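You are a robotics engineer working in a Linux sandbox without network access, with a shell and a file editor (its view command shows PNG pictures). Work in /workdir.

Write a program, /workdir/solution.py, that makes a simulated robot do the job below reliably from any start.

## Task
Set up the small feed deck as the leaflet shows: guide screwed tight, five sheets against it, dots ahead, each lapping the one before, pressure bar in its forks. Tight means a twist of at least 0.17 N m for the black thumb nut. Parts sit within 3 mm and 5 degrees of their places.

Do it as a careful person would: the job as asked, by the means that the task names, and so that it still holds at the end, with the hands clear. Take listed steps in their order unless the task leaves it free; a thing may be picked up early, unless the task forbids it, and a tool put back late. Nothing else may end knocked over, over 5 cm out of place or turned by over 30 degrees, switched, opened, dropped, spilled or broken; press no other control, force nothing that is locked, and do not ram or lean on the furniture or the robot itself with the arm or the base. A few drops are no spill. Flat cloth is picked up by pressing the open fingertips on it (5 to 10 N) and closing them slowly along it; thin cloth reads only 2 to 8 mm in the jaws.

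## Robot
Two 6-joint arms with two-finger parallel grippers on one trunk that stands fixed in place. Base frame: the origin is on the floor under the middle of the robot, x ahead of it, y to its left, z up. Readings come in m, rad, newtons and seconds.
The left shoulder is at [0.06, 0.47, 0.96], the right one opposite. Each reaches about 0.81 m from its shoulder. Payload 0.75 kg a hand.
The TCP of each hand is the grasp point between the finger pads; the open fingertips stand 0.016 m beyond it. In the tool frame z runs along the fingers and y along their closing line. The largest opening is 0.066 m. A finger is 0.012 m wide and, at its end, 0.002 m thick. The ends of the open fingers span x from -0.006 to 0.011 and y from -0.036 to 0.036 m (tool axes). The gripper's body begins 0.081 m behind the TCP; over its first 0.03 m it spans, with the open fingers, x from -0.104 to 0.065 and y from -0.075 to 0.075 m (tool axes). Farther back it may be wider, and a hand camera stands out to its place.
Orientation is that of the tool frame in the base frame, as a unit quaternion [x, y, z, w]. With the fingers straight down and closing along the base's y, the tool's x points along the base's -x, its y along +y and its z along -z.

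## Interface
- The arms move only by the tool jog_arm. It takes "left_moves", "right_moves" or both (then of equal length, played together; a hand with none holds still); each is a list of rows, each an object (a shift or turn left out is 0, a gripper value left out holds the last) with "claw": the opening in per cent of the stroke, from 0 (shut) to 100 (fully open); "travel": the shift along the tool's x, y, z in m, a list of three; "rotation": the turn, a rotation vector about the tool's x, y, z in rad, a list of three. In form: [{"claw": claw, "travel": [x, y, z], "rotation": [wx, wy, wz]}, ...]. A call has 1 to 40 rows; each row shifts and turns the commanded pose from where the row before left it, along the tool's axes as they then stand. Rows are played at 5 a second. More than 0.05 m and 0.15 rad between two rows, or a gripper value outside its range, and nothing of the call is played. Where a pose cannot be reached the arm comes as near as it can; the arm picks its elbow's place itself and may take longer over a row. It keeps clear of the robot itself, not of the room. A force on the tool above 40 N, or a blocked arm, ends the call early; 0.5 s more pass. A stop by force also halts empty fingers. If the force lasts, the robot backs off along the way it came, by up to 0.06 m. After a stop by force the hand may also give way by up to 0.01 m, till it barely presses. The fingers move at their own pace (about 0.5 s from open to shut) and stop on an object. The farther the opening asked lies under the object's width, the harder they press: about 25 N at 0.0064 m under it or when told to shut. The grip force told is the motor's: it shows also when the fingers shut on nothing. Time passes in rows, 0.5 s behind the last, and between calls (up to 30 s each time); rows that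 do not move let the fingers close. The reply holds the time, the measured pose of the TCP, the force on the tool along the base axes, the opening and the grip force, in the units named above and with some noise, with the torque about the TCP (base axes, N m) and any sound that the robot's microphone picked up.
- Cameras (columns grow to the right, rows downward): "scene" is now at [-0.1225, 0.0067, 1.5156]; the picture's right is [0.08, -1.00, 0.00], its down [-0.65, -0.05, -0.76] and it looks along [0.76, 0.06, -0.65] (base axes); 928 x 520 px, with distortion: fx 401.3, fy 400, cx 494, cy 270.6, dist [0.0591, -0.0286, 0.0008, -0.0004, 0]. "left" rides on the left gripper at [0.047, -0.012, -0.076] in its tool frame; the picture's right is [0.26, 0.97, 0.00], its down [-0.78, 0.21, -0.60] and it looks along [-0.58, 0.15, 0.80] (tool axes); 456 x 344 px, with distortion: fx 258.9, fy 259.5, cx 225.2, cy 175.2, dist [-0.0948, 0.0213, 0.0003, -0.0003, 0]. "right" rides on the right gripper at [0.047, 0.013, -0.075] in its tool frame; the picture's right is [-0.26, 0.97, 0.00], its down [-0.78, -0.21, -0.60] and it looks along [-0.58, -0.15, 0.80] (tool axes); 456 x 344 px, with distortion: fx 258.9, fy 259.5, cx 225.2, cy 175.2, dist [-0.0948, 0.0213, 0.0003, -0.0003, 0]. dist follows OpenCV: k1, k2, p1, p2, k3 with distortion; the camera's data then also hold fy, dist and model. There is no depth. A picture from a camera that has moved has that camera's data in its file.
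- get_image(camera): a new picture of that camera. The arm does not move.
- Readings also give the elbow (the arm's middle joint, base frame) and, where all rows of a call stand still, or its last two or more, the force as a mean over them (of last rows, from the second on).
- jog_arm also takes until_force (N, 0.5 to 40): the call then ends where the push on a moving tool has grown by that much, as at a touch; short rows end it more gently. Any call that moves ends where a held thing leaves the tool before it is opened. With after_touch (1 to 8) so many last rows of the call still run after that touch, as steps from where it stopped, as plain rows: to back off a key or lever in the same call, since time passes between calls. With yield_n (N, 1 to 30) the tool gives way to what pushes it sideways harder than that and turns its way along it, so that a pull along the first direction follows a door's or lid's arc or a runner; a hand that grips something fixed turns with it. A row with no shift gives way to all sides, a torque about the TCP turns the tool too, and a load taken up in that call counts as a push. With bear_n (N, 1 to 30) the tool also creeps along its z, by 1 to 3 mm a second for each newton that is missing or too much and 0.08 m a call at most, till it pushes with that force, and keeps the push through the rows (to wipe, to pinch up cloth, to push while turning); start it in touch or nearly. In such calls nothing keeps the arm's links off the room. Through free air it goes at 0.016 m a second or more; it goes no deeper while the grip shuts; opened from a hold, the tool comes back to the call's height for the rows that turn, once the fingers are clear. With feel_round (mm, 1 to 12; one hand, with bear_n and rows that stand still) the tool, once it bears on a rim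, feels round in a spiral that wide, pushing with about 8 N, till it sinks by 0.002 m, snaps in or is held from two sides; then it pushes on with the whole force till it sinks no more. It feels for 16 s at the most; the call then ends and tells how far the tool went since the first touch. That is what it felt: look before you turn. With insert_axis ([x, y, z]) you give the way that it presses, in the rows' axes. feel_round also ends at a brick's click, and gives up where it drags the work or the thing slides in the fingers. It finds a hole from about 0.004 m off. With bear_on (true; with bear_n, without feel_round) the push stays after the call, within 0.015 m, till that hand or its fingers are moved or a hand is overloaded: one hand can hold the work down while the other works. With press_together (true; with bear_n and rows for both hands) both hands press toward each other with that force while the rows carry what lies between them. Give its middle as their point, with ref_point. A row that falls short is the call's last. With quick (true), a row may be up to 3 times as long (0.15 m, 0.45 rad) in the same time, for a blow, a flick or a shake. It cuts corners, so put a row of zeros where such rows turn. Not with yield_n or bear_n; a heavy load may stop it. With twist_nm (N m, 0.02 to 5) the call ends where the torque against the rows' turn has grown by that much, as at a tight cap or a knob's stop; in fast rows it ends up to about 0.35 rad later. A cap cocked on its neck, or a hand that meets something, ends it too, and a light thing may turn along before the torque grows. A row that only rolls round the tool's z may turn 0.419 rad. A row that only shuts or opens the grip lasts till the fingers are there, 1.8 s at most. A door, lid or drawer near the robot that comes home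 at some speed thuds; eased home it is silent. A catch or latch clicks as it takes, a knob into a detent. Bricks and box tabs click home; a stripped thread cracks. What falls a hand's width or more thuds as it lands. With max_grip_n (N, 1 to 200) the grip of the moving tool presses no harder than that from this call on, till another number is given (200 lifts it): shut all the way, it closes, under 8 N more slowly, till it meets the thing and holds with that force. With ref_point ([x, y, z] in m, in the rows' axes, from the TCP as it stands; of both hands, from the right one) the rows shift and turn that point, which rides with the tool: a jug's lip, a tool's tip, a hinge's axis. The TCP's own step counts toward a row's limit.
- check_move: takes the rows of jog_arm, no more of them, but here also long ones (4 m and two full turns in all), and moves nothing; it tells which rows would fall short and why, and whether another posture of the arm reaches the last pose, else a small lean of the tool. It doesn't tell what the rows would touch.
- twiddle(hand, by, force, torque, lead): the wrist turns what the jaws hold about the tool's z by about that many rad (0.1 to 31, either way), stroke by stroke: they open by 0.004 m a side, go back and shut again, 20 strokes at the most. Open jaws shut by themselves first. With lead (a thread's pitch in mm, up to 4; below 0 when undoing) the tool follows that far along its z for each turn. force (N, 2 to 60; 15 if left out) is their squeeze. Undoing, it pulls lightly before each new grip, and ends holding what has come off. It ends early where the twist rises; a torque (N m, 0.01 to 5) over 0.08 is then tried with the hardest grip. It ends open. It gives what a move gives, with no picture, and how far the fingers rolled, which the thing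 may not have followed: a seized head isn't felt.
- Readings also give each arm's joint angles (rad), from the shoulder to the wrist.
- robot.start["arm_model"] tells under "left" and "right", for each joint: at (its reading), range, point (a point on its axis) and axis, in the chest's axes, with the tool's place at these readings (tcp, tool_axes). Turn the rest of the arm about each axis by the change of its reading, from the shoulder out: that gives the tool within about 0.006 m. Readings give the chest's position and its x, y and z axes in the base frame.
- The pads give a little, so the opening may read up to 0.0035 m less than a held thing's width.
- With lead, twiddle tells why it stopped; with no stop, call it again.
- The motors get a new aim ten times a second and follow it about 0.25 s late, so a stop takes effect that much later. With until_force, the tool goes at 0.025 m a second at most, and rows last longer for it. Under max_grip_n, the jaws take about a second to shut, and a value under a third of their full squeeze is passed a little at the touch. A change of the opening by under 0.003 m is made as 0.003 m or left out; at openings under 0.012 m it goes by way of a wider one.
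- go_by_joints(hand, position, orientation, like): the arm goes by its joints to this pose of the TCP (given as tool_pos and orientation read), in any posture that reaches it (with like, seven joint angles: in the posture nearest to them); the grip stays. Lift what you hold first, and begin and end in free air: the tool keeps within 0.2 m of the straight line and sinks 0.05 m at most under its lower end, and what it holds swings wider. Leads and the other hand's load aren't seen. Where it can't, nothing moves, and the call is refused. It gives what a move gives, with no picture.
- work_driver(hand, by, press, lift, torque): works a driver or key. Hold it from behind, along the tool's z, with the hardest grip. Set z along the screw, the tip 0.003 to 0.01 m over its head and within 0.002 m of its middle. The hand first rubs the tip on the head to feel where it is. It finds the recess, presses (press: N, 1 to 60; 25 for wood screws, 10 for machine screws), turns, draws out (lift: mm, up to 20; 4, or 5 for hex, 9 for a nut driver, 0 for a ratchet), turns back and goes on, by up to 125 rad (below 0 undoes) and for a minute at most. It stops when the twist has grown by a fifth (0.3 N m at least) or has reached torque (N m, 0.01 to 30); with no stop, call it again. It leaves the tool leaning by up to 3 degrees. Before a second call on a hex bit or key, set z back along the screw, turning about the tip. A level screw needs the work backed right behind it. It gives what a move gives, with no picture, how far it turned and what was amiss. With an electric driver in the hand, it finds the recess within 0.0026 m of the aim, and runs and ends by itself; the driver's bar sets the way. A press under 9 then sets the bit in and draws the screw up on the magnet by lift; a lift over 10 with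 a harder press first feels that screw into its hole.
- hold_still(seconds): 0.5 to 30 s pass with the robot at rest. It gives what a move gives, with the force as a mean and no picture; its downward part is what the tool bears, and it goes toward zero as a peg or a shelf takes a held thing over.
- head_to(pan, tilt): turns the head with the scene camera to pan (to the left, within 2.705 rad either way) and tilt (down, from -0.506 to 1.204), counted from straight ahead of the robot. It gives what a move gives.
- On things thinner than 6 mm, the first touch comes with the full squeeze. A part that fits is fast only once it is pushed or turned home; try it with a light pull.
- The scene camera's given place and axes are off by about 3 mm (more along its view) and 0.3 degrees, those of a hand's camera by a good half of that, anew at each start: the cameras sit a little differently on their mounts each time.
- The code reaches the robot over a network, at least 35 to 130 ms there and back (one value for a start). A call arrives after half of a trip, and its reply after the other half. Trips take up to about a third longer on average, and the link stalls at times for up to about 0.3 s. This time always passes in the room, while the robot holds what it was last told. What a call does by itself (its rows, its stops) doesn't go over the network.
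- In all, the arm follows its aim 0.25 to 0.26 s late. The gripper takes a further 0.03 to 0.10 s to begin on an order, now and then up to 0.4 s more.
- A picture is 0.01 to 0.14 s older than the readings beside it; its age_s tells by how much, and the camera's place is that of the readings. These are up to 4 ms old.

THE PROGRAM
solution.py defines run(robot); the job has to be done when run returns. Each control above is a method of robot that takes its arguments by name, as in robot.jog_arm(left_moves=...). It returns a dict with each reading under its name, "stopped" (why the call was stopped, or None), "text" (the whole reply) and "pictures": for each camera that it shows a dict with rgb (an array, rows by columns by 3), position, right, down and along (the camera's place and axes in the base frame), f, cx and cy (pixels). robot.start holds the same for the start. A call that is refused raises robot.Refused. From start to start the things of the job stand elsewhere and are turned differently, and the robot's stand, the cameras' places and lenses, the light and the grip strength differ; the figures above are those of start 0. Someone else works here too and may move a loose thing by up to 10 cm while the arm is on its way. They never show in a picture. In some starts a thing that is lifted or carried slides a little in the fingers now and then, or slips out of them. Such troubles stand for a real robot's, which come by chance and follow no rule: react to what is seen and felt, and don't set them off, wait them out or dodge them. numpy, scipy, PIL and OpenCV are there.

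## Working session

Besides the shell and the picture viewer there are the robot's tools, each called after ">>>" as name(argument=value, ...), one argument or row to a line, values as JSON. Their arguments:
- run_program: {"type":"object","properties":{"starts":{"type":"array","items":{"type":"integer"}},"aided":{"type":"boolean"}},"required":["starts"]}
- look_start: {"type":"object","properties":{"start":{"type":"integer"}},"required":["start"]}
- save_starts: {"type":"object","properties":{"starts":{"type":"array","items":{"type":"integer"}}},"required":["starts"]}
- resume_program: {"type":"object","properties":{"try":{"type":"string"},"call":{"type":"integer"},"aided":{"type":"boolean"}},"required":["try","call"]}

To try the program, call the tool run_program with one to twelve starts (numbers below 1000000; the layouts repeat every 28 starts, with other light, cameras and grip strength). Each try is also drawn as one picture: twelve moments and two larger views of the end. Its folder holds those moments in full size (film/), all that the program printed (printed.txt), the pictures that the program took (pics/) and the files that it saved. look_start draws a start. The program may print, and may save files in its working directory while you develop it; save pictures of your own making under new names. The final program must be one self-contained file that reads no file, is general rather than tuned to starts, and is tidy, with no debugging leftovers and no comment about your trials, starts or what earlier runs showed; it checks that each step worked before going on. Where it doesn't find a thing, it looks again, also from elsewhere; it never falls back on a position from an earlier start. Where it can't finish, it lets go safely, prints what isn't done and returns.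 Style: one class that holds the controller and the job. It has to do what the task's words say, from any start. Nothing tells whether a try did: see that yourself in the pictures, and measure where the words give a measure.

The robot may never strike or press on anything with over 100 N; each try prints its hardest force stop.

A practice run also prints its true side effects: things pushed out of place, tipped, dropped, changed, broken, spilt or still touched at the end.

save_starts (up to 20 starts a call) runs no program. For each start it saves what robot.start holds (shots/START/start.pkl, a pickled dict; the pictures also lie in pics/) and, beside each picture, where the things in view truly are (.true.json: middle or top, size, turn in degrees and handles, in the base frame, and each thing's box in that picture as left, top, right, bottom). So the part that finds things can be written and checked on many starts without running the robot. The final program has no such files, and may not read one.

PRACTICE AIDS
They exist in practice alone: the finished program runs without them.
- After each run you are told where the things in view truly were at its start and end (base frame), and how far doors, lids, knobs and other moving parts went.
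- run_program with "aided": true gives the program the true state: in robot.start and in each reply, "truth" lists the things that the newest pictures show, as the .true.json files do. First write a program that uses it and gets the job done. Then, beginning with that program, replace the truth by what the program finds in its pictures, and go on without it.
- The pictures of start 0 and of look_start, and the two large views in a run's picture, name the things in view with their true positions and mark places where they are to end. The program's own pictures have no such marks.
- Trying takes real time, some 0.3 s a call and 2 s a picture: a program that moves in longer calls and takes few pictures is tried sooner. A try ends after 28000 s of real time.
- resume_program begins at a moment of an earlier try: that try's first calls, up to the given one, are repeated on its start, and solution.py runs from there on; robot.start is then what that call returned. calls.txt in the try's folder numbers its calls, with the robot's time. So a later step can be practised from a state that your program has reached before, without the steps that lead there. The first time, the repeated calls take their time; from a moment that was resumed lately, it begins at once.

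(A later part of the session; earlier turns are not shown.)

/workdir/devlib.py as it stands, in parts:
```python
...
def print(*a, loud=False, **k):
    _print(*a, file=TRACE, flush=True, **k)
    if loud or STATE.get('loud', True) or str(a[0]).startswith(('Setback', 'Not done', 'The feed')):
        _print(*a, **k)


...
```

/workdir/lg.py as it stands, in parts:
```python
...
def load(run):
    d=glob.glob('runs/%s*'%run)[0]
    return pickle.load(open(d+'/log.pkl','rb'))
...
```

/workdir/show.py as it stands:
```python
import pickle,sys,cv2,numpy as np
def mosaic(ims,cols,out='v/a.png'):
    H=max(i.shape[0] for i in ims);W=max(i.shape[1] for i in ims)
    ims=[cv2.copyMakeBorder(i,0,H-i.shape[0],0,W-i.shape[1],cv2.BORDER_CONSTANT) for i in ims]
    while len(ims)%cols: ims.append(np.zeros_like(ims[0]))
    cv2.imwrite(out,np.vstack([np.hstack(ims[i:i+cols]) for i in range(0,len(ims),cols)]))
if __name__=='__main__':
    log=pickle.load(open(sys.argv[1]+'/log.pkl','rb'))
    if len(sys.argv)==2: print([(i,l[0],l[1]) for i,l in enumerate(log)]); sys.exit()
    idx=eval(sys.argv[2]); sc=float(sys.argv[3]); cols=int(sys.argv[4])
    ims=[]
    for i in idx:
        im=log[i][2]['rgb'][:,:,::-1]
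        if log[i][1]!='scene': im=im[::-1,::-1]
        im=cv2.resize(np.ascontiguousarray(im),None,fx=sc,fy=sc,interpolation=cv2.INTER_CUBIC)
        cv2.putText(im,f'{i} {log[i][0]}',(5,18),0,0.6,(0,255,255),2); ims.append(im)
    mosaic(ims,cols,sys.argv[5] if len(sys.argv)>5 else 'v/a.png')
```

```bash
cd /workdir && cat full.py devlib.py lg.py
```

```text
RESUME = None
DROPS = dict(guide=0.4, nut=0.5, sheet=0.25, bar=0.5, max=6, each=2)
UPTO = 99
STATE['verbose'] = True
STATE['loud'] = False


def report(job):
    for p in job.parts:
        if not p.lost and job.deck is not None:
            print('   %s %s %s' % (p.kind.name, p.task, ondeck(job, p.pose)))


def traced(cls, names):
    def wrap(name):
        f = getattr(cls, name)

        def g(self, *a, **k):
            c0 = STATE['calls']
            try:
                r = f(self, *a, **k)
            except Exception as e:
                print('  [%d-%d] %s raised %s' % (c0, STATE['calls'], name, e))
                raise
            extra = ''
            arm = next((x for x in a if isinstance(x, SimpleNamespace) and hasattr(x, 'side')), None)
            if name == 'settle':
                extra = '%s %s' % (r, gmm(a[1], arm.tool))
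            elif name in ('plan',):
                extra = 'inf' if r.cost == np.inf else '%s cost %.1f staged %s grip %s end %s' % (r.arm.name, r.cost, r.staged, mm(r.grip), ondeck(self, r.end))
            elif name == 'plan_strokes':
                extra = 'inf' if r.cost == np.inf else '%s pitch %.0f from %.0f to %.0f' % (r.arm.name, np.degrees(np.arccos(-r.grip[2, 2])), np.degrees(r.first), np.degrees(r.last))
            elif name == 'stroke':
                p = a[1]
                last = self.robot.last
                extra = 'turns %.2f %s %s w %.1f miss %s F %s T %s' % (a[0].turns, r, [(t['centre'][2], t['yaw']) for t in truth_of(self, 'nut', a[0].pose[:3, 3])[:0]], 1000 * p.arm.width, 1000 * ((p.arm.tool @ inverse(p.grip))[:3, 3] - a[0].pose[:3, 3]), last[p.arm.name + '_wrist_force'], last[p.arm.name + '_wrist_torque'])
            elif name in ('check_hold', 'lower'):
                last = self.robot.last
                extra = str(r) + ' held %s w %.1f F %s' % (ondeck(self, arm.held.pose), 1000 * arm.width, last[arm.name + '_wrist_force'])
            elif name in ('recognise', 'lies_at', 'search', 'push_sheet') and a[0].pose is not None:
                extra = '%s %s %s' % (r, a[0].kind.name, ondeck(self, a[0].pose))
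                if self.robot.truth:
                    e = held_error(self, None, a[0])
                    extra += ' err %s' % (e if e is None else e.round(1))
            elif name in ('droop', 'locate_hand'):
                extra = str(r)
            print('  [%d-%d] %s %s' % (c0, STATE['calls'], name, extra))
            return r
        setattr(cls, name, g)
    for name in names:
        wrap(name)


traced(FeedDeckJob, 'put_aside settle plan plan_strokes stroke check_hold lower recognise lies_at pick let_go search free_hands travel push_sheet'.split())


CENTRE = dict(guide=(0, 0, 10.5), nut=(0, 0, 7), sheet=(0, 0, 1.3), bar=(0, 0, 0))
_play = FeedDeckJob.play


def held_error(job, arm, part):
    c = carry(part.pose, np.array(CENTRE[part.kind.name]) * MM)
    T = truth_of(job, part.kind.name, c)
    d = [t for t in (job.robot.truth or []) if t['name'] == 'small feed deck']
    if d:
        STATE['deck_off'] = np.array(d[0]['centre']) - carry(job.deck, [0, 0, 0.038])
    if not T or np.linalg.norm(T[0]['centre'] - c) > 0.2:
        return None
    return np.r_[(T[0]['centre'] - c - STATE.get('deck_off', 0)) * 1000, T[0]['tilt'], np.degrees(np.arccos(min(part.pose[2, 2], 1))), T[0]['yaw'], np.degrees(yaw_of(part.pose))]


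def play(self, arm, aims, **options):
    part = arm.held
    try:
        return _play(self, arm, aims, **options)
    finally:
        if part and self.robot.truth:
            e = held_error(self, arm, part)
            if e is not None:
                print('         held %d %s err %s w %.1f z %.0f' % (STATE['calls'], part.kind.name, e.round(1), 1000 * arm.width, ondeck(self, part.pose)[2]))


FeedDeckJob.play = play


_steer = FeedDeckJob.steer


def steer(self, arm, path, **options):
    lead = arm.lead
    r = _steer(self, arm, path, **options)
    J = [j for j in path if not np.isscalar(j)]
    if J:
        now = joints_for(arm.side, arm.read)
        f = lambda v: str((1000 * v).round().astype(int).tolist()).replace(' ', '')
        print('         steer %d want %s miss %s lead %s way %s reach %.0f' % (STATE['calls'], f(J[-1] - r[1]), f(now - J[-1]), f(lead), f(r[2] / 1000), 1000 * np.linalg.norm(wrist_of(arm.side, arm.aim))))
    return r


FeedDeckJob.steer = steer


def verdict(job):
    job.overview()
    T = job.robot.truth
    if not T:
        return
    d = [t for t in T if t['name'] == 'small feed deck'][0]
    D = frame([d['centre'][0], d['centre'][1], 0.736], about('z', yaw_of(job.deck)))
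    out = []
    for name, places in (('guide', [(2.0, 78.5, 46)]), ('nut', [(47.4, 90, 46), (-77.6, 90, 46)]), ('bar', [(107.3, 0, 66.5)]),
                         ('sheet', [(100 - 45 * k, -30, 44 if k else 42) for k in range(5)])):
        P = [carry(inverse(D), t['centre']) * 1000 for t in T if name in t['name']]
        for place in places:
            if P:
                e = min((p - place for p in P), key=np.linalg.norm)
                out.append('%s%s' % (name[0], '.' if np.hypot(*e[:2]) < 1.5 and abs(e[2]) < 1.2 else str(e.round().astype(int).tolist()).replace(' ', '')))
            else:
                out.append(name[0] + '?')
    print(' '.join(out), loud=True)


def dev_run(robot):
    job, first = FeedDeckJob(robot) if not RESUME else restore(FeedDeckJob, robot, RESUME[0]), RESUME[1] if RESUME else 0
    STATE['job'] = job
    steps = job.steps()
    done = []
    for i, step in list(enumerate(steps))[first:UPTO]:
        print('#### step %d %s' % (i, step[0]))
        if not job.attempt(*step[1:]):
            break
        done.append(i)
        if i == 0:
            print('deck', mm(job.deck))
            report(job)
        checkpoint(job, str(i + 1))
    job.attempt(job.withdraw)
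    report(job)
    print('done', done[-1:], ''.join(STATE.get('drops', [])), loud=True)
    verdict(job)


# ================================================================ development only
import pickle, time, copy, traceback, os
np.set_printoptions(suppress=True, precision=2, linewidth=200)
LOG = []      # pictures
STATE = {'calls': 0}
_print = print
TRACE = open('trace.txt', 'w')


def print(*a, loud=False, **k):
    _print(*a, file=TRACE, flush=True, **k)
    if loud or STATE.get('loud', True) or str(a[0]).startswith(('Setback', 'Not done', 'The feed')):
        _print(*a, **k)


def mm(pose):
    return np.r_[pose[:3, 3] * 1000, np.degrees(turn_of(pose))]


def gmm(a, b):
    g = gap(a, b)
    return np.r_[g[:3] * 1000, np.degrees(g[3:])]


RNG = np.random.default_rng()


def inject(kw):
    job = STATE.get('job')
    arm = next((a for a in job.arms if a.held), None) if job else None
    if arm is None:
        STATE['fuse'] = None
        return False
    rows = kw.get(arm.name + '_moves')
    kind = arm.held.kind
    if STATE.get('fuse') is None:
        go = RNG.random() < DROPS.get(kind.name, 0) and STATE.get('dropped', 0) < DROPS.get('max', 5) and STATE.get('n' + kind.name, 0) < DROPS.get('each', 3)
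        STATE['fuse'] = int(RNG.integers(*DROPS.get('rows', (2, 26)))) if go else 10 ** 6
    if not rows or 'bear_n' in kw:
        return False
    if STATE['fuse'] >= len(rows):
        STATE['fuse'] -= len(rows)
        return False
    k = STATE['fuse']
    STATE['fuse'] = 10 ** 6
    STATE['dropped'] = STATE.get('dropped', 0) + 1
    STATE['n' + kind.name] = STATE.get('n' + kind.name, 0) + 1
    rows = [dict(r) for r in rows[:k + 3]]
    rows[k]['claw'] = min(100.0, 100 * (kind.width + 0.012) / 0.066)
    kw[arm.name + '_moves'] = rows + [{}, {'claw': 0.0}]
    print('   INJECT drop of %s at call %d row %d' % (kind.name, STATE['calls'] + 1, k))
    STATE.setdefault('drops', []).append(kind.name[0])
    return True


class Spy:
    def __init__(self, robot):
        self._r = robot
        self.start = robot.start
        self.Refused = robot.Refused
        self.last = robot.start
        self.truth = robot.start.get('truth')

    def __getattr__(self, name):
        f = getattr(self._r, name)

        def call(**kw):
            cut = inject(kw) if name == 'jog_arm' else False
            r = f(**kw)
            if cut:
                r['stopped'] = 'the held thing has left the tool (injected)'
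            STATE['calls'] += 1
            if 'truth' in r:
                self.truth = r['truth']
            if name == 'get_image':
                LOG.append(dict(call=STATE['calls'], cam=kw['camera'], picture=r['pictures'][kw['camera']], truth=r.get('truth'), fits=[],
                                last={k: v for k, v in self.last.items() if k not in ('pictures', 'truth', 'text')}))
            elif 'time_s' in r:
                self.last = r
                if r.get('stopped'):
                    print('   [%d] %s stopped: %s' % (STATE['calls'], name, r['stopped']))
                if 'sound' in r and r['sound']:
                    print('   [%d] sound: %s' % (STATE['calls'], r['sound']))
            return r
        return call


_fit_edges = fit_edges


def fit_edges(view, fitted, others, pivot, spread, *a, **k):
    r = _fit_edges(view, fitted, others, pivot, spread, *a, **k)
    for i in range(len(LOG) - 1, max(-1, len(LOG) - 8), -1):
        e = LOG[i]
        if e['picture']['rgb'].shape == view.rgb.shape and np.array_equal(e['picture']['rgb'][::40, ::40], view.rgb[::40, ::40]):
            name = next((n for n in ('DECK', 'GUIDE', 'FITTED_GUIDE', 'NUT', 'SHEET', 'BAR') if len(globals()[n]) == len(fitted[0][0]) and np.allclose(globals()[n][0].high, fitted[0][0][0].high)), '?')
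            e['fits'].append(dict(name=name, pose=view.pose.copy(), hidden=view.hidden, fitted=copy.deepcopy([p for _, p in fitted]), step=r.step, share=r.share, count=r.count,
                                  pivot=np.array(pivot), spread=spread,
                                  px=r.edges.pixels if hasattr(r, 'edges') else np.zeros((0, 2)), good=r.good))
            if STATE.get('verbose', True):
                print('      pic %d %s fit %s share %.2f n %d step %s' % (i, e['cam'], name, r.share, r.count, np.r_[r.step[:3] * 1000, np.degrees(r.step[3:])].round(1)))
            break
    return r


def checkpoint(job, name):
    state = {k: v for k, v in vars(job).items() if k != 'robot'}
    pickle.dump((STATE['calls'], state), open('ck_%s.pkl' % name, 'wb'))
    print('== checkpoint %s at call %d, t %.0f' % (name, STATE['calls'], job.robot.last['time_s']))


def restore(cls, robot, path):
    job = cls.__new__(cls)
    STATE['calls'], state = pickle.load(open(path, 'rb'))
    vars(job).update(state)
    job.robot = robot
    for p in job.parts:
        p.kind = getattr(KINDS, p.kind.name)
    return job


def part_of(job, name, i=0):
    return [p for p in job.parts if p.kind.name == name][i]


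def ondeck(job, pose):
    return mm(inverse(job.deck) @ pose)


def truth_of(job, name, near=None):
    T = [t for t in (job.robot.truth or []) if name in t['name']]
    if near is not None:
        T.sort(key=lambda t: np.linalg.norm(np.array(t['centre']) - near))
    return T


def run(robot):
    spy = Spy(robot)
    t0 = time.process_time()
    try:
        dev_run(spy)
    except Exception:
        print(traceback.format_exc()[-700:], loud=True)
    finally:
        pickle.dump(LOG, open('log.pkl', 'wb'))
        print('calls %d pictures %d cpu %.0f t %.0f' % (STATE['calls'], len(LOG), time.process_time() - t0, spy.last['time_s']), loud=True)


def tr(job, name, near=None):
    return [(t['centre'], t['yaw'], t['tilt']) for t in truth_of(job, name, near)[:1]]
"""python3 lg.py RUN "[idx]" scale cols [nofit]: mosaic of logged pictures with fits"""
import pickle,sys,cv2,numpy as np,glob
from show import mosaic
def load(run):
    d=glob.glob('runs/%s*'%run)[0]
    return pickle.load(open(d+'/log.pkl','rb'))
def render(e,sc,fits=True,txt=''):
    im=cv2.resize(np.ascontiguousarray(e['picture']['rgb'][:,:,::-1]),None,fx=sc,fy=sc,interpolation=cv2.INTER_CUBIC)
    if fits:
        for f in e['fits']:
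            for u,g in zip(f['px'],f['good']):
                cv2.circle(im,tuple(int(a*16) for a in (u+0.5)*sc-0.5),12,(0,255,0) if g else (0,0,255),-1,cv2.LINE_AA,4)
    if e['cam']!='scene': im=np.ascontiguousarray(im[::-1,::-1])
    cv2.putText(im,txt,(5,18),0,0.6,(0,255,255),2)
    return im
if __name__=='__main__':
    log=load(sys.argv[1])
    if len(sys.argv)==2: print([(i,l['call'],l['cam'][0],''.join(f['name'][0] for f in l['fits'])) for i,l in enumerate(log)]); sys.exit()
    idx=eval(sys.argv[2]); sc=float(sys.argv[3]); cols=int(sys.argv[4])
    mosaic([render(log[i],sc if log[i]['cam']!='scene' or len(idx)==1 else sc/2,len(sys.argv)<6,'%d c%d %s'%(i%len(log),log[i]['call'],log[i]['cam'])) for i in idx],cols)
```

```bash
cd /workdir && ls runs | tail -14; grep -v "steer\|held \|  pic \|settle" runs/042_start15/trace.txt | cut -c1-190 | head -90
```

```text
039_start12
040_start12
041_start12
041_start15
041_start16
041_start18
041_start21
041_start8
042_start15
042_start16
042_start18
042_start24
042_start6
042_start9
#### step 0 finding the deck and the parts
  [8-9] travel 
  [11-12] travel 
  [14-15] travel 
  [17-18] travel 
  [20-22] travel 
  [24-25] travel 
  [27-28] travel 
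  [30-31] travel 
deck [375.15  48.25 732.8    0.     0.     0.13]
   sheet None [115.44 247.82   8.86   0.08  -0.06  -1.96]
   sheet None [-64.35 357.65   8.51   0.06   0.02   0.99]
   sheet None [114.56 331.3    9.14   0.08   0.03   1.1 ]
   sheet None [-64.25 273.87   8.73   0.14   0.09  -0.98]
   sheet None [-64.3  190.01   9.16   0.09  -0.05   1.96]
   bar None [  27.16 -349.36   21.49   -0.      0.02    0.03]
   guide None [  -3.02 -195.53    0.      0.01    0.02   -0.11]
   nut None [  79.47 -263.28   -0.     -0.01    0.01    0.  ]
== checkpoint 1 at call 33, t 79
#### step 1 the guide on its studs
  [33-33] lies_at False guide [  -3.02 -195.53    0.      0.01    0.02   -0.11] err [ -2.4   0.5  -0.5   0.    0.  -90.    0. ]
  [33-33] plan right cost 3.7 staged False grip [-20.66 -26.    23.68   0.   135.     0.  ] end [ 2.4 78.5 37.   0.   0.   0. ]
  [33-34] travel 
  [35-35] recognise True guide [  -3.05 -193.82   -0.45   -0.22    0.08    0.19] err [ -2.4  -1.2  -0.    0.    0.2 -90.    0.3]
  [33-43] pick 
  [43-44] travel 
  [67-69] let_go 
  [69-71] travel 
  [72-72] recognise True guide [ 1.96 78.96 36.99 -0.05  0.07  0.31] err [  1.2  -1.   -1.5   0.    0.1 -90.    0.4]
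  [69-72] lies_at True guide [ 1.96 78.96 36.99 -0.05  0.07  0.31] err [  1.2  -1.   -1.5   0.    0.1 -90.    0.4]
== checkpoint 2 at call 72, t 146
#### step 2 the far nut on its stud
  [72-72] lies_at False nut [  79.47 -263.28   -0.     -0.01    0.01    0.  ] err [  -2.1    0.1    0.     0.     0.  -162.     0.1]
  [72-72] plan right cost 3.7 staged False grip [ -3.1    0.    21.77   0.   145.     0.  ] end [47.4 90.  55.   0.   0.  60. ]
  [72-74] travel 
  [75-75] recognise True nut [  78.12 -263.47   -0.2    -0.34    0.25    0.  ] err [  -0.8    0.2    0.2    0.     0.4 -162.     0.1]
  [72-83] pick 
   INJECT drop of nut at call 84 row 14
  [83-84] travel raised the nut slipped out of the fingers
Setback: the nut slipped out of the fingers.
  [84-84] free_hands 
  [91-92] travel 
  [93-93] recognise True nut [49.13 20.51 39.75 17.23  7.3  -1.82] err [  -0.9    0.5    0.6   17.    18.7 -163.    -0.6]
  [89-93] search None nut [49.13 20.51 39.75 17.23  7.3  -1.82] err [  -0.9    0.5    0.6   17.    18.7 -163.    -0.6]
  [93-93] lies_at False nut [49.13 20.51 39.75 17.23  7.3  -1.82] err [  -0.9    0.5    0.6   17.    18.7 -163.    -0.6]
  [93-93] plan left cost 0.5 staged False grip [  1.23   0.    20.82   0.   170.     0.  ] end [47.4 90.  55.   0.   0.   0. ]
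  [93-94] travel 
  [95-95] recognise True nut [48.3  20.97 39.69 17.26  7.08 -2.3 ] err [  -0.1    0.     0.7   17.    18.7 -163.    -1.1]
  [93-102] pick 
  [102-103] travel 
  [113-115] let_go 
  [115-116] travel 
  [117-117] recognise True nut [46.74 90.13 45.7  -0.01  0.07 -0.  ] err [  0.5  -0.2  -0.7   0.    0.1 -77.    0.1]
  [115-117] lies_at True nut [46.74 90.13 45.7  -0.01  0.07 -0.  ] err [  0.5  -0.2  -0.7   0.    0.1 -77.    0.1]
== checkpoint 3 at call 117, t 217
#### step 3 the far nut tight
  [117-117] plan_strokes left pitch 0 from 81 to -165
  [117-118] travel 
  [128-129] stroke turns 0.68 0.1 [] w 23.6 miss [-0.28  0.38 -1.1 ] F [6.8, -6.7, -1.9] T [0.01, 0.02, 0.1]
  [134-135] stroke turns 1.37 -0.02 [] w 23.1 miss [ 0.08  0.57 -1.53] F [5.9, -4.3, 4.7] T [0.12, 0.14, -0.02]
  [138-139] stroke turns 2.05 0.1 [] w 23.3 miss [ 0.34  0.5  -0.85] F [6.2, -5.5, -3.4] T [0.09, 0.06, 0.1]
  [141-142] stroke turns 2.73 0.07 [] w 23.6 miss [-0.51  0.25 -0.15] F [4.4, -4.2, -0.2] T [0.09, 0.13, 0.07]
  [144-145] stroke turns 3.42 0.1 [] w 24.0 miss [0.08 0.26 0.23] F [2.9, -1.1, -0.8] T [0.1, -0.05, 0.1]
  [147-148] stroke turns 4.10 0.07 [] w 23.8 miss [-0.06  0.27 -1.35] F [3.7, -2.9, -5.4] T [-0.04, -0.13, 0.07]
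  [150-151] stroke turns 4.79 0.14 [] w 23.3 miss [ 0.65  0.46 -0.53] F [5.7, -4.6, 0.1] T [0.27, 0.09, 0.14]
  [153-154] stroke turns 5.48 0.04 [] w 23.5 miss [-0.58  0.14 -0.51] F [5.1, -3.7, 0.0] T [0.01, 0.02, 0.04]
   [157] jog_arm stopped: stopped in row 30 (left hand): the torque grew by the amount asked; the commanded pose is now the measured one
  [156-157] stroke turns 6.03 None [] w 23.3 miss [-1.59 -2.06  0.1 ] F [0.8, -1.6, -0.7] T [0.02, 0.09, -0.22]
  [160-161] stroke turns 6.11 0.16 [] w 23.5 miss [ 2.55  2.17 -0.44] F [-4.4, 4.9, -1.4] T [-0.06, 0.01, 0.16]
   [164] jog_arm stopped: stopped in row 3 (left hand): the torque grew by the amount asked; the commanded pose is now the measured one
  [163-164] stroke turns 6.12 None [] w 23.5 miss [ 0.02 -1.3  -0.03] F [2.5, -1.6, -0.5] T [0.01, 0.02, -0.17]
  [167-168] stroke turns 6.20 0.18 [] w 22.3 miss [-4.36 -5.32  0.19] F [2.1, -6.2, -0.5] T [-0.14, 0.04, 0.18]
   [173] jog_arm stopped: stopped in row 3 (left hand): the torque grew by the amount asked; the commanded pose is now the measured one
  [172-173] stroke turns 6.20 None [] w 23.5 miss [ 0.3   0.76 -0.79] F [0.0, 0.8, 0.0] T [-0.06, -0.08, -0.24]
  [175-176] stroke turns 6.28 0.21 [] w 23.5 miss [ 1.9   2.44 -1.23] F [7.8, -4.9, 0.1] T [0.12, 0.01, 0.21]
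   [180] jog_arm stopped: stopped in row 3 (left hand): the torque grew by the amount asked; the commanded pose is now the measured one
  [179-180] stroke turns 6.29 None [] w 23.3 miss [-0.13 -1.24 -0.73] F [1.6, -2.3, -0.4] T [0.01, 0.1, -0.22]
  [182-183] stroke turns 6.37 0.19 [] w 23.3 miss [ 0.02  0.21 -0.11] F [1.0, -2.3, -0.1] T [0.02, -0.09, 0.19]
   [186] jog_arm stopped: stopped in row 3 (left hand): the torque grew by the amount asked; the commanded pose is now the measured one
  [185-186] stroke turns 6.38 None [] w 23.3 miss [-0.09 -0.01 -0.73] F [-0.4, 0.0, -0.9] T [-0.06, -0.01, -0.2]
  [188-189] stroke turns 6.45 0.2 [] w 23.5 miss [ 0.36  1.27 -0.21] F [-2.2, 1.6, -6.3] T [-0.1, -0.01, 0.2]
   [193] jog_arm stopped: stopped in row 3 (left hand): the torque grew by the amount asked; the commanded pose is now the measured one
  [192-193] stroke turns 6.46 None [] w 23.3 miss [-0.09 -0.11 -0.31] F [1.2, 0.0, -0.5] T [-0.02, -0.06, -0.17]
  [195-196] stroke turns 6.54 0.29 [] w 23.0 miss [-3.93 -4.36 -0.19] F [1.6, -6.0, 0.4] T [-0.06, -0.06, 0.29]
  [196-198] let_go 
  [198-201] travel 
  [202-202] recognise True nut [45.96 90.43 39.69 -0.02  0.05  0.  ] err [  0.2  -0.5  -0.7   0.    0.1 -86.    0.1]
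  [198-202] lies_at True nut [45.96 90.43 39.69 -0.02  0.05  0.  ] err [  0.2  -0.5  -0.7   0.    0.1 -86.    0.1]
== checkpoint 4 at call 202, t 488
#### step 4 the near nut on its stud
```

```bash
cd /workdir && grep -n "did not follow" runs/042_start9/trace.txt | head -3; n=$(grep -n "did not follow" runs/042_start9/trace.txt | head -1 | cut -d: -f1); sed -n "$((n-25)),$((n+22))p" runs/042_start9/trace.txt | cut -c1-220
```

```text
2531:  [557-559] travel raised the right arm did not follow
2532:  [557-559] pick raised the right arm did not follow
2533:Setback: the right arm did not follow.
  [545-546] settle True [-0.64 -0.8   0.11  0.01 -0.11  0.28]
   [548] jog_arm stopped: stopped in row 4 (left hand): the torque grew by the amount asked; the commanded pose is now the measured one
         steer 548 want [0,-5,12,-1,-9,-4298] miss [1,4,-7,7,1,3923] lead [-2,-3,-6,3,2,-14] way [-1,-1,1,0,-1,-1] reach 536
  [547-548] stroke turns 6.57 None [] w 23.2 miss [-2.36 -1.52  0.08] F [1.3, -1.6, -0.3] T [0.08, -0.02, -0.1]
         steer 549 want [-3,1,-2,-7,3,0] miss [2,-2,4,-7,-4,9] lead [0,0,0,0,0,0] way [-1,1,-1,-1,1,0] reach 537
  [549-549] settle True [ 0.2   0.36  0.07  0.07 -0.36  0.26]
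         steer 551 want [2,2,-4,5,-2,-500] miss [1,2,-1,3,2,23] lead [-1,2,-3,1,3,-1] way [1,1,-1,1,-1,-1] reach 538
  [550-551] stroke turns 6.64 0.32 [] w 23.2 miss [-1.28 -0.18 -0.72] F [-0.5, -0.5, 7.3] T [0.21, 0.08, 0.32]
         steer 553 want [0,-73,-39,0,112,0] miss [1,5,-5,1,5,6] lead [-1,2,-3,1,3,-1] way [0,-1,-1,0,1,0] reach 544
  [551-553] let_go 
         steer 554 want [0,-19,-20,0,39,0] miss [0,7,4,0,-3,5] lead [-1,-2,1,1,-1,-1] way [0,-1,-1,0,1,0] reach 547
         steer 556 want [41,-271,396,-1,-128,-1280] miss [1,-2,7,0,-4,1] lead [0,-20,-6,0,0,0] way [1,-1,1,-1,-1,-1] reach 483
  [553-556] travel 
      pic 137 left fit DECK share 0.89 n 1398 step [-0.8  0.1  0.2  0.1 -0.  -0. ]
      pic 137 left fit NUT share 0.97 n 93 step [ 0.2 -0.4 -0.4  0.   0.   0. ]
      pic 137 left fit NUT share 0.97 n 93 step [ 0.2 -0.4 -0.4  0.   0.   0. ]
  [557-557] recognise True nut [-77.42  89.64  39.56   0.05   0.02   0.  ] err [-0.4  0.3 -0.6  0.   0.1  0.   1.4]
  [553-557] lies_at True nut [-77.42  89.64  39.56   0.05   0.02   0.  ] err [-0.4  0.3 -0.6  0.   0.1  0.   1.4]
== checkpoint 6 at call 557, t 2236
#### step 6 sheet 1
  [557-557] lies_at False sheet [-64.24 189.33   9.5    0.04  -0.23   1.87] err [-1.1  0.3 -0.8  0.   0.2  3.   3.3]
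  [557-557] push_sheet False sheet [-64.24 189.33   9.5    0.04  -0.23   1.87] err [-1.1  0.3 -0.8  0.   0.2  3.   3.3]
  [557-557] plan right cost 1.8 staged False grip [ -4.52   0.    14.25 178.46  -0.    23.49] end [ 99.89 -29.8   47.82   7.85  -7.85 -89.75]
         steer 558 want [-1342,-891,407,1,482,-256] miss [0,-1,-5,0,7,-4] lead [-1,-19,-12,0,3,0] way [-1,1,-1,0,1,-1] reach 401
         steer 559 want [1504,1480,-1205,-267,-362,-1628] miss [-233,-911,1123,152,-327,4961] lead [-5,-16,-10,-3,0,-2] way [1,1,1,-1,-1,1] reach 585
  [557-559] travel raised the right arm did not follow
  [557-559] pick raised the right arm did not follow
Setback: the right arm did not follow.
  [559-559] free_hands 
         steer 560 want [0,0,0,0,0,0] miss [0,-1,1,0,-5,0] lead [0,0,0,0,0,0] way [0,0,0,0,0,0] reach 411
         steer 562 want [-1278,-558,76,111,686,-3334] miss [4,-5,-1,-1,7,5] lead [0,-20,-6,0,0,0] way [-1,1,-1,-1,1,-1] reach 397
      pic 138 scene fit DECK share 0.89 n 1296 step [ 3.9 -3.5 -6.7 -0.  -0.1  1.4]
      pic 138 scene fit DECK share 0.74 n 1076 step [-2.3 -3.  -6.5 -0.  -0.   1.4]
      pic 138 scene fit DECK share 0.62 n 903 step [-3.6 -2.6 -6.9 -0.  -0.   1.4]
  [564-564] lies_at False sheet [-64.24 189.33   9.5    0.04  -0.23   1.87] err [-1.1  0.3 -0.8  0.   0.2  3.   3.3]
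  [564-564] push_sheet False sheet [-64.24 189.33   9.5    0.04  -0.23   1.87] err [-1.1  0.3 -0.8  0.   0.2  3.   3.3]
  [564-564] plan right cost 1.8 staged False grip [ -4.52   0.    14.25 178.46  -0.    23.49] end [ 99.89 -29.8   47.82   7.85  -7.85 -89.75]
         steer 565 want [1506,1474,-1198,-262,-367,-1633] miss [-234,-922,1132,154,-322,4961] lead [-3,-16,-6,0,-1,-4] way [1,1,1,-1,-1,1] reach 585
  [564-565] travel raised the right arm did not follow
  [564-565] pick raised the right arm did not follow
Setback: the right arm did not follow.
  [565-565] free_hands 
         steer 566 want [0,0,0,0,0,0] miss [0,1,0,0,-1,0] lead [0,0,0,0,0,0] way [0,0,0,0,0,0] reach 409
         steer 568 want [-1276,-549,67,107,681,-3332] miss [1,-5,4,-3,4,3] lead [0,-20,-6,0,0,0] way [-1,1,-1,-1,1,-1] reach 397
      pic 139 scene fit DECK share 0.89 n 1293 step [ 4.  -3.5 -6.8 -0.  -0.1  1.4]
      pic 139 scene fit DECK share 0.74 n 1082 step [-2.2 -3.  -6.5 -0.  -0.   1.4]
      pic 139 scene fit DECK share 0.62 n 905 step [-3.6 -2.6 -7.  -0.  -0.   1.4]
  [570-570] lies_at False sheet [-64.24 189.33   9.5    0.04  -0.23   1.87] err [-1.1  0.3 -0.8  0.   0.2  3.   3.3]
```

```bash
cd /workdir && n=$(grep -n "step 4 the near" runs/042_start15/trace.txt | cut -d: -f1); sed -n "$n,\$p" runs/042_start15/trace.txt | grep -v "steer\|held \|settle" | cut -c1-190 | awk '/  pic /{c++; if (c>3) next} !/  pic /{c=0} {print}' | head -70; python3 - <<'E'
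import json,glob
for f in sorted(glob.glob('/workdir/shots/15/**/*scene*.true.json',recursive=True)):
    for t in json.load(open(f)):
        print(t if isinstance(t,str) else {k:t[k] for k in t if k!='handles'})
E
```

```text
#### step 4 the near nut on its stud
      pic 28 scene fit NUT share 0.36 n 45 step [-0.5 -1.6 -0.  -0.  -0.   0.2]
      pic 28 scene fit NUT share 0.62 n 35 step [-0.8 11.3  0.1 -0.   0.  -0. ]
      pic 28 scene fit NUT share 0.43 n 50 step [ 2.5 -1.4  0.  -0.  -0.  -0. ]
  [205-206] travel 
      pic 29 right fit DECK share 0.80 n 70 step [-0.5  0.1 -0.1  0.   0.   0.1]
      pic 29 right fit NUT share 0.65 n 37 step [ 2.   0.8  0.1 -0.1  0.  -0. ]
      pic 29 right fit NUT share 0.32 n 35 step [ 4.5  2.   0.   0.  -0.  -0.1]
  [207-208] travel 
      pic 30 right fit DECK share 0.89 n 396 step [ 0.5  0.  -0.2  0.1 -0.1  0.1]
      pic 30 right fit NUT share 0.29 n 31 step [ 3.5 -0.7  0.  -0.  -0.   0. ]
      pic 30 right fit NUT share 0.12 n 17 step [ 2.1  2.5  0.  -0.   0.  -0. ]
  [209-211] travel 
      pic 31 left fit DECK share 0.81 n 1104 step [-0.2  0.5 -0.8 -0.1  0.   0. ]
      pic 31 left fit NUT share 0.27 n 41 step [ 0.5  2.7 -0.   0.   0.1 -0. ]
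      pic 31 left fit NUT share 0.36 n 44 step [-4.6 -6.8 -0.   0.  -0.   0.1]
  [212-213] travel 
      pic 32 left fit DECK share 0.74 n 162 step [ 0.1 -0.1 -0.9  0.   0.1 -0.1]
      pic 32 left fit NUT share 0.17 n 19 step [-1.9  0.2  0.  -0.   0.  -0. ]
      pic 32 left fit NUT share 0.14 n 13 step [-0.7 -2.1 -0.   0.  -0.   0. ]
  [214-215] travel 
      pic 33 left fit DECK share 0.73 n 1220 step [-0.6  0.1  0.1 -0.  -0.1  0.1]
      pic 33 left fit NUT share 0.14 n 16 step [ 4.   1.4  0.  -0.   0.   0. ]
      pic 33 left fit NUT share 0.25 n 28 step [ 4.5  1.   0.  -0.   0.   0. ]
  [216-217] travel 
      pic 34 left fit DECK share 0.85 n 1061 step [ 0.1  0.1  0.1  0.  -0.   0.1]
      pic 34 left fit NUT share 0.00 n 0 step [-8.9  2.1 -0.1 -0.   0.   0. ]
      pic 34 left fit NUT share 0.00 n 0 step [-9.3  4.6 -0.2 -0.   0.   0. ]
  [218-220] travel 
      pic 35 right fit DECK share 0.73 n 313 step [-0.3 -0.  -0.2  0.  -0.1  0. ]
      pic 35 right fit NUT share 0.40 n 27 step [ 5.   5.   0.1 -0.  -0.  -0. ]
      pic 35 right fit NUT share 0.00 n 0 step [0. 0. 0. 0. 0. 0.]
  [221-222] travel 
      pic 36 right fit DECK share 0.90 n 136 step [-0.   0.4  0.1  0.1 -0.   0. ]
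      pic 36 right fit NUT share 0.26 n 25 step [ 1.1  2.   0.   0.  -0.  -0. ]
      pic 36 right fit NUT share 0.20 n 25 step [-1.3 -2.   0.   0.  -0.  -0. ]
  [202-223] search raised the nut was not found
Setback: the nut was not found.
  [223-223] free_hands 
      pic 37 scene fit DECK share 0.87 n 1275 step [ 4.9 -1.1 -7.  -0.  -0.   0.3]
      pic 37 scene fit DECK share 0.74 n 1086 step [-1.7 -1.  -6.1 -0.  -0.1  0.3]
      pic 37 scene fit DECK share 0.73 n 1061 step [16.8 -1.1 -7.3 -0.  -0.   0.3]
  [228-229] travel 
      pic 39 right fit DECK share 0.73 n 88 step [-0.3  0.1 -0.1  0.   0.   0. ]
      pic 39 right fit NUT share 0.27 n 36 step [-0.3  5.  -0.1 -0.   0.  -0. ]
      pic 39 right fit NUT share 0.05 n 2 step [ 6.6 -2.2  0.   0.   0.  -0. ]
  [230-231] travel 
      pic 40 right fit DECK share 0.87 n 365 step [ 0.4  0.  -0.1  0.  -0.1 -0. ]
      pic 40 right fit NUT share 0.20 n 23 step [ 2.5  0.7 -0.  -0.   0.   0. ]
      pic 40 right fit NUT share 0.26 n 36 step [ 3.  -2.   0.1  0.  -0.   0.2]
  [232-234] travel 
      pic 41 left fit DECK share 0.82 n 1104 step [-0.3  0.1 -0.3 -0.2  0.  -0. ]
      pic 41 left fit NUT share 0.27 n 32 step [-6.9  3.1 -0.1 -0.  -0.  -0. ]
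      pic 41 left fit NUT share 0.26 n 38 step [-2.2  1.8 -0.1  0.   0.  -0. ]
  [235-236] travel 
      pic 42 left fit DECK share 0.74 n 140 step [-0.1 -0.2 -0.7 -0.   0.  -0.2]
      pic 42 left fit NUT share 0.17 n 19 step [-2.  0.  0. -0.  0. -0.]
      pic 42 left fit NUT share 0.13 n 12 step [-0.5  1.2  0.  -0.  -0.  -0. ]
  [237-238] travel 
      pic 43 left fit DECK share 0.72 n 1217 step [-0.7  0.1  0.1 -0.  -0.1  0.1]
      pic 43 left fit NUT share 0.13 n 10 step [-2.3 -1.1 -0.   0.  -0.  -0. ]
      pic 43 left fit NUT share 0.17 n 14 step [-2.6  0.3 -0.  -0.  -0.  -0. ]
  [239-240] travel 
      pic 44 left fit DECK share 0.84 n 1083 step [0.1 0.3 0.  0.1 0.  0.1]
      pic 44 left fit NUT share 1.00 n 9 step [-9.8  0.5 -0.2 -0.  -0.  -0. ]
      pic 44 left fit NUT share 0.00 n 0 step [-9.9  0.3 -0.1 -0.   0.   0. ]
  [241-243] travel 
      pic 45 right fit DECK share 0.72 n 304 step [-0.2 -0.  -0.1  0.  -0.  -0. ]
      pic 45 right fit NUT share 0.47 n 32 step [ 5.   4.9  0.1 -0.  -0.   0. ]
      pic 45 right fit NUT share 0.39 n 13 step [ 3.1 -5.  -0.   0.   0.   0. ]
time_s
things
```

```bash
cd /workdir && python3 lg.py 042_start15 "[29,30,35,36]" 1.5 2; python3 lg.py 042_start15 | cut -c1-900; python3 - <<'E'
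import json,glob
for f in sorted(glob.glob('/workdir/shots/15/**/*scene*.true.json',recursive=True)):
    for t in json.load(open(f))['things']:
        print({k:t[k] for k in t if k not in('handles',)})
E
```

```text
[(0, 8, 's', 'DDDSSSSSSSSSSSSSSSSSSSSSSSSSBBBBBBGGGGGGNNNNNNNNNN'), (1, 11, 'l', 'D'), (2, 14, 'l', 'D'), (3, 17, 'l', 'D'), (4, 20, 'l', 'D'), (5, 24, 'r', 'D'), (6, 27, 'r', 'D'), (7, 30, 'r', 'D'), (8, 33, 'r', 'D'), (9, 35, 'r', 'DGGGG'), (10, 38, 'r', 'G'), (11, 40, 'r', 'G'), (12, 45, 'r', 'DGG'), (13, 72, 'l', 'DFFFF'), (14, 75, 'r', 'DNNN'), (15, 78, 'r', 'N'), (16, 80, 'r', 'N'), (17, 89, 's', 'DDD'), (18, 91, 's', 'NNNNNNNNNNNNNNNNNNNNNNNN'), (19, 93, 'l', 'DNNN'), (20, 95, 'l', 'DNNN'), (21, 97, 'l', 'N'), (22, 99, 'l', 'N'), (23, 104, 'l', 'DNN'), (24, 106, 'l', 'DNN'), (25, 117, 'l', 'DNN'), (26, 119, 'l', 'D'), (27, 202, 'l', 'DNNN'), (28, 205, 's', 'NNNNNNNNNNNNNNNNNN'), (29, 207, 'r', 'DNNNNNNNNN'), (30, 209, 'r', 'DNNNNNNNN'), (31, 212, 'l', 'DNNNNNNNN'), (32, 214, 'l', 'DNNNNNNNNN'), (33, 216, 'l', 'DNNNNNNNN'), (34, 218, 'l', 'DNNNNNNNNN'), (35, 221, 'r', 'DNNNNNNNNN')
{'name': 'small feed deck', 'centre': [0.377, 0.05, 0.774], 'size': [0.26, 0.29, 0.076], 'yaw': -90.0, 'tilt': 0, 'foot_top_z': [0.736, 0.812], 'box': [427, 160, 555, 283]}
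{'name': 'aluminium guide', 'centre': [0.372, -0.145, 0.746], 'size': [0.055, 0.22, 0.021], 'yaw': -90.0, 'tilt': 0, 'foot_top_z': [0.736, 0.757], 'box': [566, 189, 595, 274]}
{'name': 'small tag sheet', 'centre': [0.312, 0.24, 0.746], 'size': [0.16, 0.054, 0.003], 'yaw': 2.0, 'tilt': 0, 'foot_top_z': [0.745, 0.748], 'box': [389, 210, 425, 271]}
{'name': 'small tag sheet', 'centre': [0.312, 0.324, 0.746], 'size': [0.16, 0.054, 0.003], 'yaw': -1.0, 'tilt': 0, 'foot_top_z': [0.745, 0.748], 'box': [349, 207, 391, 270]}
{'name': 'small tag sheet', 'centre': [0.312, 0.408, 0.746], 'size': [0.16, 0.054, 0.003], 'yaw': 1.0, 'tilt': 0, 'foot_top_z': [0.745, 0.748], 'box': [311, 205, 355, 266]}
{'name': 'small tag sheet', 'centre': [0.492, 0.298, 0.746], 'size': [0.16, 0.054, 0.003], 'yaw': -2.0, 'tilt': 0, 'foot_top_z': [0.745, 0.748], 'box': [379, 151, 416, 204]}
{'name': 'small tag sheet', 'centre': [0.492, 0.382, 0.746], 'size': [0.16, 0.054, 0.003], 'yaw': 1.0, 'tilt': 0, 'foot_top_z': [0.745, 0.748], 'box': [345, 149, 382, 201]}
{'name': 'pressure bar', 'centre': [0.402, -0.299, 0.758], 'size': [0.244, 0.044, 0.044], 'yaw': 0.0, 'tilt': 3, 'foot_top_z': [0.735, 0.781], 'box': [637, 176, 661, 267]}
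{'name': 'black thumb nut', 'centre': [0.455, -0.213, 0.743], 'size': [0.025, 0.025, 0.014], 'yaw': -162.0, 'tilt': 0, 'foot_top_z': [0.736, 0.75], 'box': [602, 196, 614, 207]}
{'name': 'black thumb nut', 'centre': [0.213, -0.151, 0.743], 'size': [0.025, 0.025, 0.014], 'yaw': 168.0, 'tilt': 0, 'foot_top_z': [0.736, 0.75]}
{'name': 'feed deck board', 'centre': [0.482, 0.05, 0.742], 'size': [0.8, 0.56, 0.024], 'yaw': -90.0, 'tilt': 0, 'foot_top_z': [0.73, 0.754], 'box': [305, 101, 680, 296]}
{'name': 'feed deck leaflet', 'centre': [0.658, 0.05, 0.869], 'size': [0.42, 0.193, 0.265], 'yaw': -90.0, 'tilt': 0, 'foot_top_z': [0.736, 1.001], 'box': [408, 15, 609, 168]}
```

View /workdir/v/a.png

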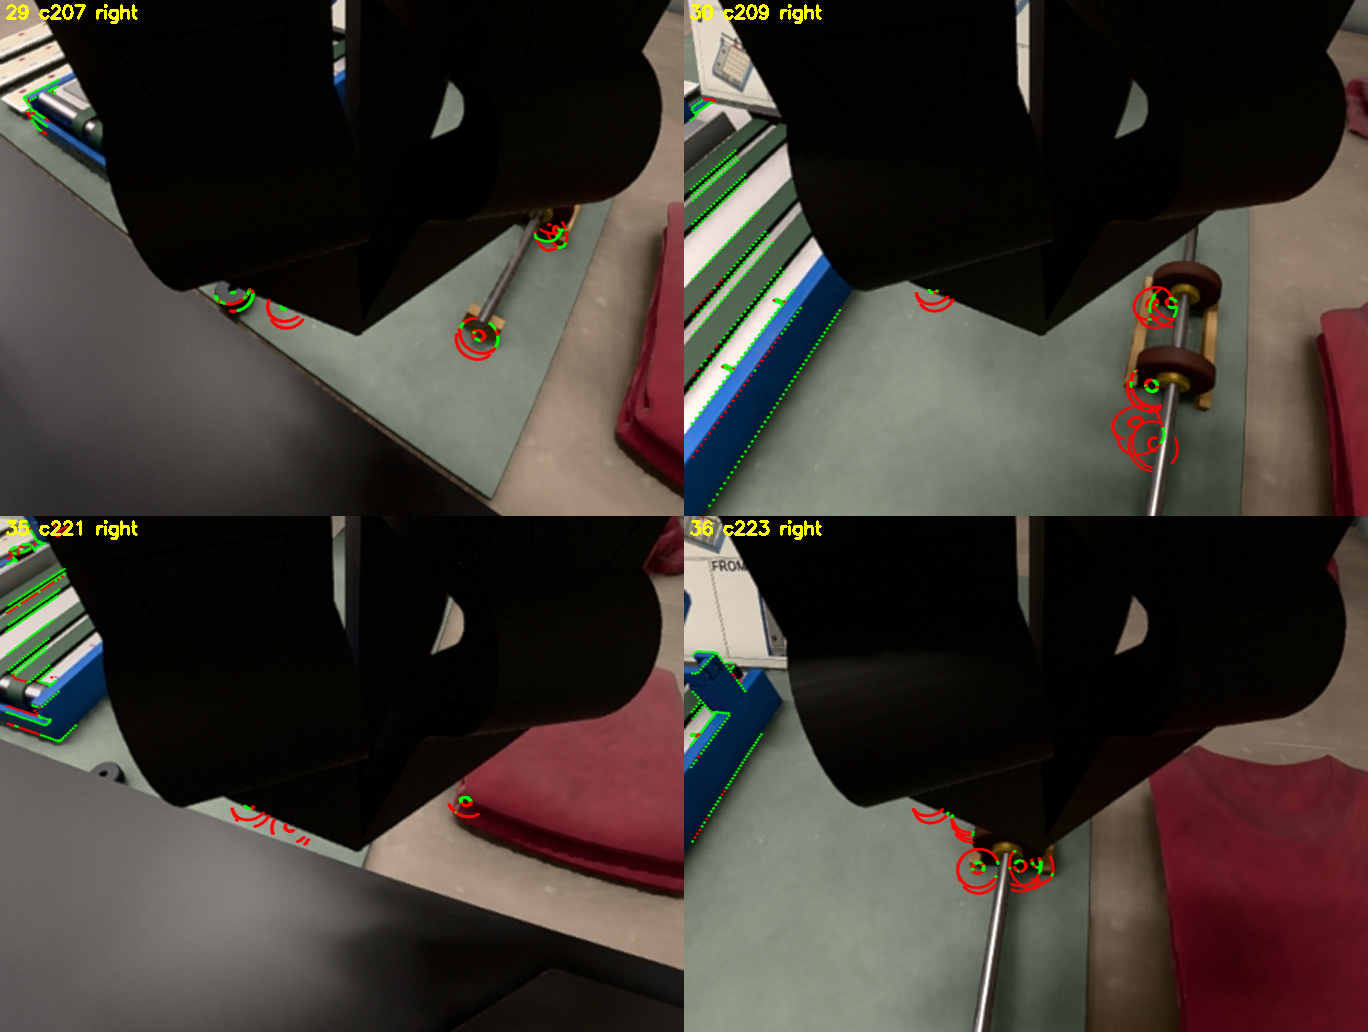

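```bash
cd /workdir; n=$(grep -n "step 7 " runs/042_start16/trace.txt | cut -d: -f1); sed -n "$n,\$p" runs/042_start16/trace.txt | grep -v "steer\|held \|settle\|  pic \|travel $\|free_hands" | cut -c1-200 | head -50
```

```text
#### step 7 sheet 2
  [438-438] lies_at False sheet [-63.61 190.14   9.09   0.2   -0.22   1.92] err [-1.6 -0.5 -0.4  0.   0.3  3.   3.4]
  [438-438] push_sheet False sheet [-63.61 190.14   9.09   0.2   -0.22   1.92] err [-1.6 -0.5 -0.4  0.   0.3  3.   3.4]
  [438-438] plan left cost 1.1 staged False grip [ -3.6    0.    15.84   0.   148.     0.  ] end [ 54.9  -29.8   47.03   6.53  -6.53 -89.83]
  [440-440] recognise True sheet [-63.91 189.78   9.92  -0.05  -0.28   1.97] err [-1.3 -0.1 -1.2  0.   0.3  3.   3.4]
  [438-452] pick 
   INJECT drop of sheet at call 453 row 8
  [452-453] travel raised the sheet slipped out of the fingers
Setback: the sheet slipped out of the fingers.
  [462-462] recognise False sheet [ 99.04 -29.62  43.82   0.08  -0.16 -90.07] err [  1.3   0.1  -3.1   0.    0.2 -89.  -88.6]
  [466-466] recognise True sheet [-26.97 150.2   22.79 -37.47  -3.48  -6.92] err [-1.2 -0.3  0.2 37.  37.6 -4.  -3.9]
  [458-466] search None sheet [-26.97 150.2   22.79 -37.47  -3.48  -6.92] err [-1.2 -0.3  0.2 37.  37.6 -4.  -3.9]
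  [468-468] recognise False sheet [101.01 -29.86  41.22   0.02  -0.16 -90.14] err [ -0.7   0.3  -0.5   0.    0.1 -89.  -88.7]
  [470-470] recognise False sheet [101.01 -29.86  41.22   0.02  -0.16 -90.14] err [ -0.7   0.3  -0.5   0.    0.1 -89.  -88.7]
  [472-472] recognise False sheet [101.01 -29.86  41.22   0.02  -0.16 -90.14] err [ -0.7   0.3  -0.5   0.    0.1 -89.  -88.7]
  [466-472] lies_at False sheet [101.01 -29.86  41.22   0.02  -0.16 -90.14] err [ -0.7   0.3  -0.5   0.    0.1 -89.  -88.7]
  [472-472] push_sheet False sheet [101.01 -29.86  41.22   0.02  -0.16 -90.14] err [ -0.7   0.3  -0.5   0.    0.1 -89.  -88.7]
  [472-472] plan inf
Setback: no hand can take the sheet to its place.
  [479-479] recognise False sheet [102.05 -29.44  41.1    0.02   0.01 -90.18] err [ -1.8  -0.1  -0.4   0.    0.  -89.  -88.7]
  [483-483] recognise True sheet [-28.39 151.12  27.25 -39.89  -3.32  -7.45] err [ 0.2 -1.2 -4.2 37.  40.  -4.  -4.3]
  [475-483] search None sheet [-28.39 151.12  27.25 -39.89  -3.32  -7.45] err [ 0.2 -1.2 -4.2 37.  40.  -4.  -4.3]
  [483-483] lies_at False sheet [-28.39 151.12  27.25 -39.89  -3.32  -7.45] err [ 0.2 -1.2 -4.2 37.  40.  -4.  -4.3]
  [483-483] push_sheet False sheet [-28.39 151.12  27.25 -39.89  -3.32  -7.45] err [ 0.2 -1.2 -4.2 37.  40.  -4.  -4.3]
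  [483-483] plan left cost 7.0 staged True grip [  2.    0.   13.5   0.  180.    0. ] end [-100.   -36.    43.1    0.     0.   -90. ]
  [485-485] recognise True sheet [-28.24 151.1   24.37 -35.06  -2.88  -6.62] err [ 0.1 -1.1 -1.4 37.  35.2 -4.  -3.9]
  [483-494] pick 
   INJECT drop of sheet at call 499 row 0
  [496-499] lower raised the sheet slipped out of the fingers
Setback: the sheet slipped out of the fingers.
  [499-501] let_go 
  [510-510] recognise True sheet [-96.65 -36.67  41.19  -0.    -0.16 -89.68] err [ -1.3   0.1  -0.5   0.    0.1 -88.  -88.2]
  [506-510] search None sheet [-96.65 -36.67  41.19  -0.    -0.16 -89.68] err [ -1.3   0.1  -0.5   0.    0.1 -88.  -88.2]
  [510-510] lies_at False sheet [-96.65 -36.67  41.19  -0.    -0.16 -89.68] err [ -1.3   0.1  -0.5   0.    0.1 -88.  -88.2]
  [510-510] push_sheet False sheet [-96.65 -36.67  41.19  -0.    -0.16 -89.68] err [ -1.3   0.1  -0.5   0.    0.1 -88.  -88.2]
  [510-510] plan left cost 2.7 staged False grip [-14.9    0.    15.54   0.   140.     0.  ] end [ 99.89 -29.8   47.82   7.85  -7.85 -89.75]
  [512-512] recognise True sheet [-97.03 -37.14  41.11  -0.06   0.   -89.65] err [ -0.9   0.6  -0.4   0.    0.1 -88.  -88.2]
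  [510-521] pick 
  [540-542] let_go 
  [544-544] recognise True sheet [101.74 -33.    41.55  -0.05  -0.75 -91.12] err [ -1.5   3.4  -0.8   0.    0.7 -89.  -89.7]
  [546-546] recognise True sheet [ 97.63 -32.76  45.55   2.54   2.68 -86.51] err [  1.6   1.4  -1.8   0.    3.4 -89.  -85.1]
  [542-546] lies_at False sheet [ 99.68 -32.88  43.55   1.25   0.97 -88.82] err [ -0.5   1.4   0.2   0.    1.4 -89.  -87.4]
Setback: the sheet does not lie at its place.
  [551-551] recognise True sheet [ 99.4  -31.68  44.3    0.15   0.1  -90.66] err [ -0.2   0.2  -0.6   0.    0.2 -89.  -89.2]
  [553-553] recognise True sheet [102.14 -32.37  41.51   0.28  -0.55 -90.65] err [ -1.9   2.8  -0.8   0.    0.6 -89.  -89.2]
  [549-553] lies_at False sheet [100.77 -32.02  42.9    0.21  -0.22 -90.65] err [ -1.5   0.5   0.8   0.    0.3 -89.  -89.2]
  [553-553] push_sheet False sheet [100.77 -32.02  42.9    0.21  -0.22 -90.65] err [ -1.5   0.5   0.8   0.    0.3 -89.  -89.2]
  [553-553] plan inf
Setback: no hand can take the sheet to its place.
  [560-560] recognise True sheet [ 98.97 -69.7   44.     0.92  -1.22 -90.82] err [ -0.7  38.2  -0.3   0.    1.4 -89.  -89.4]
```

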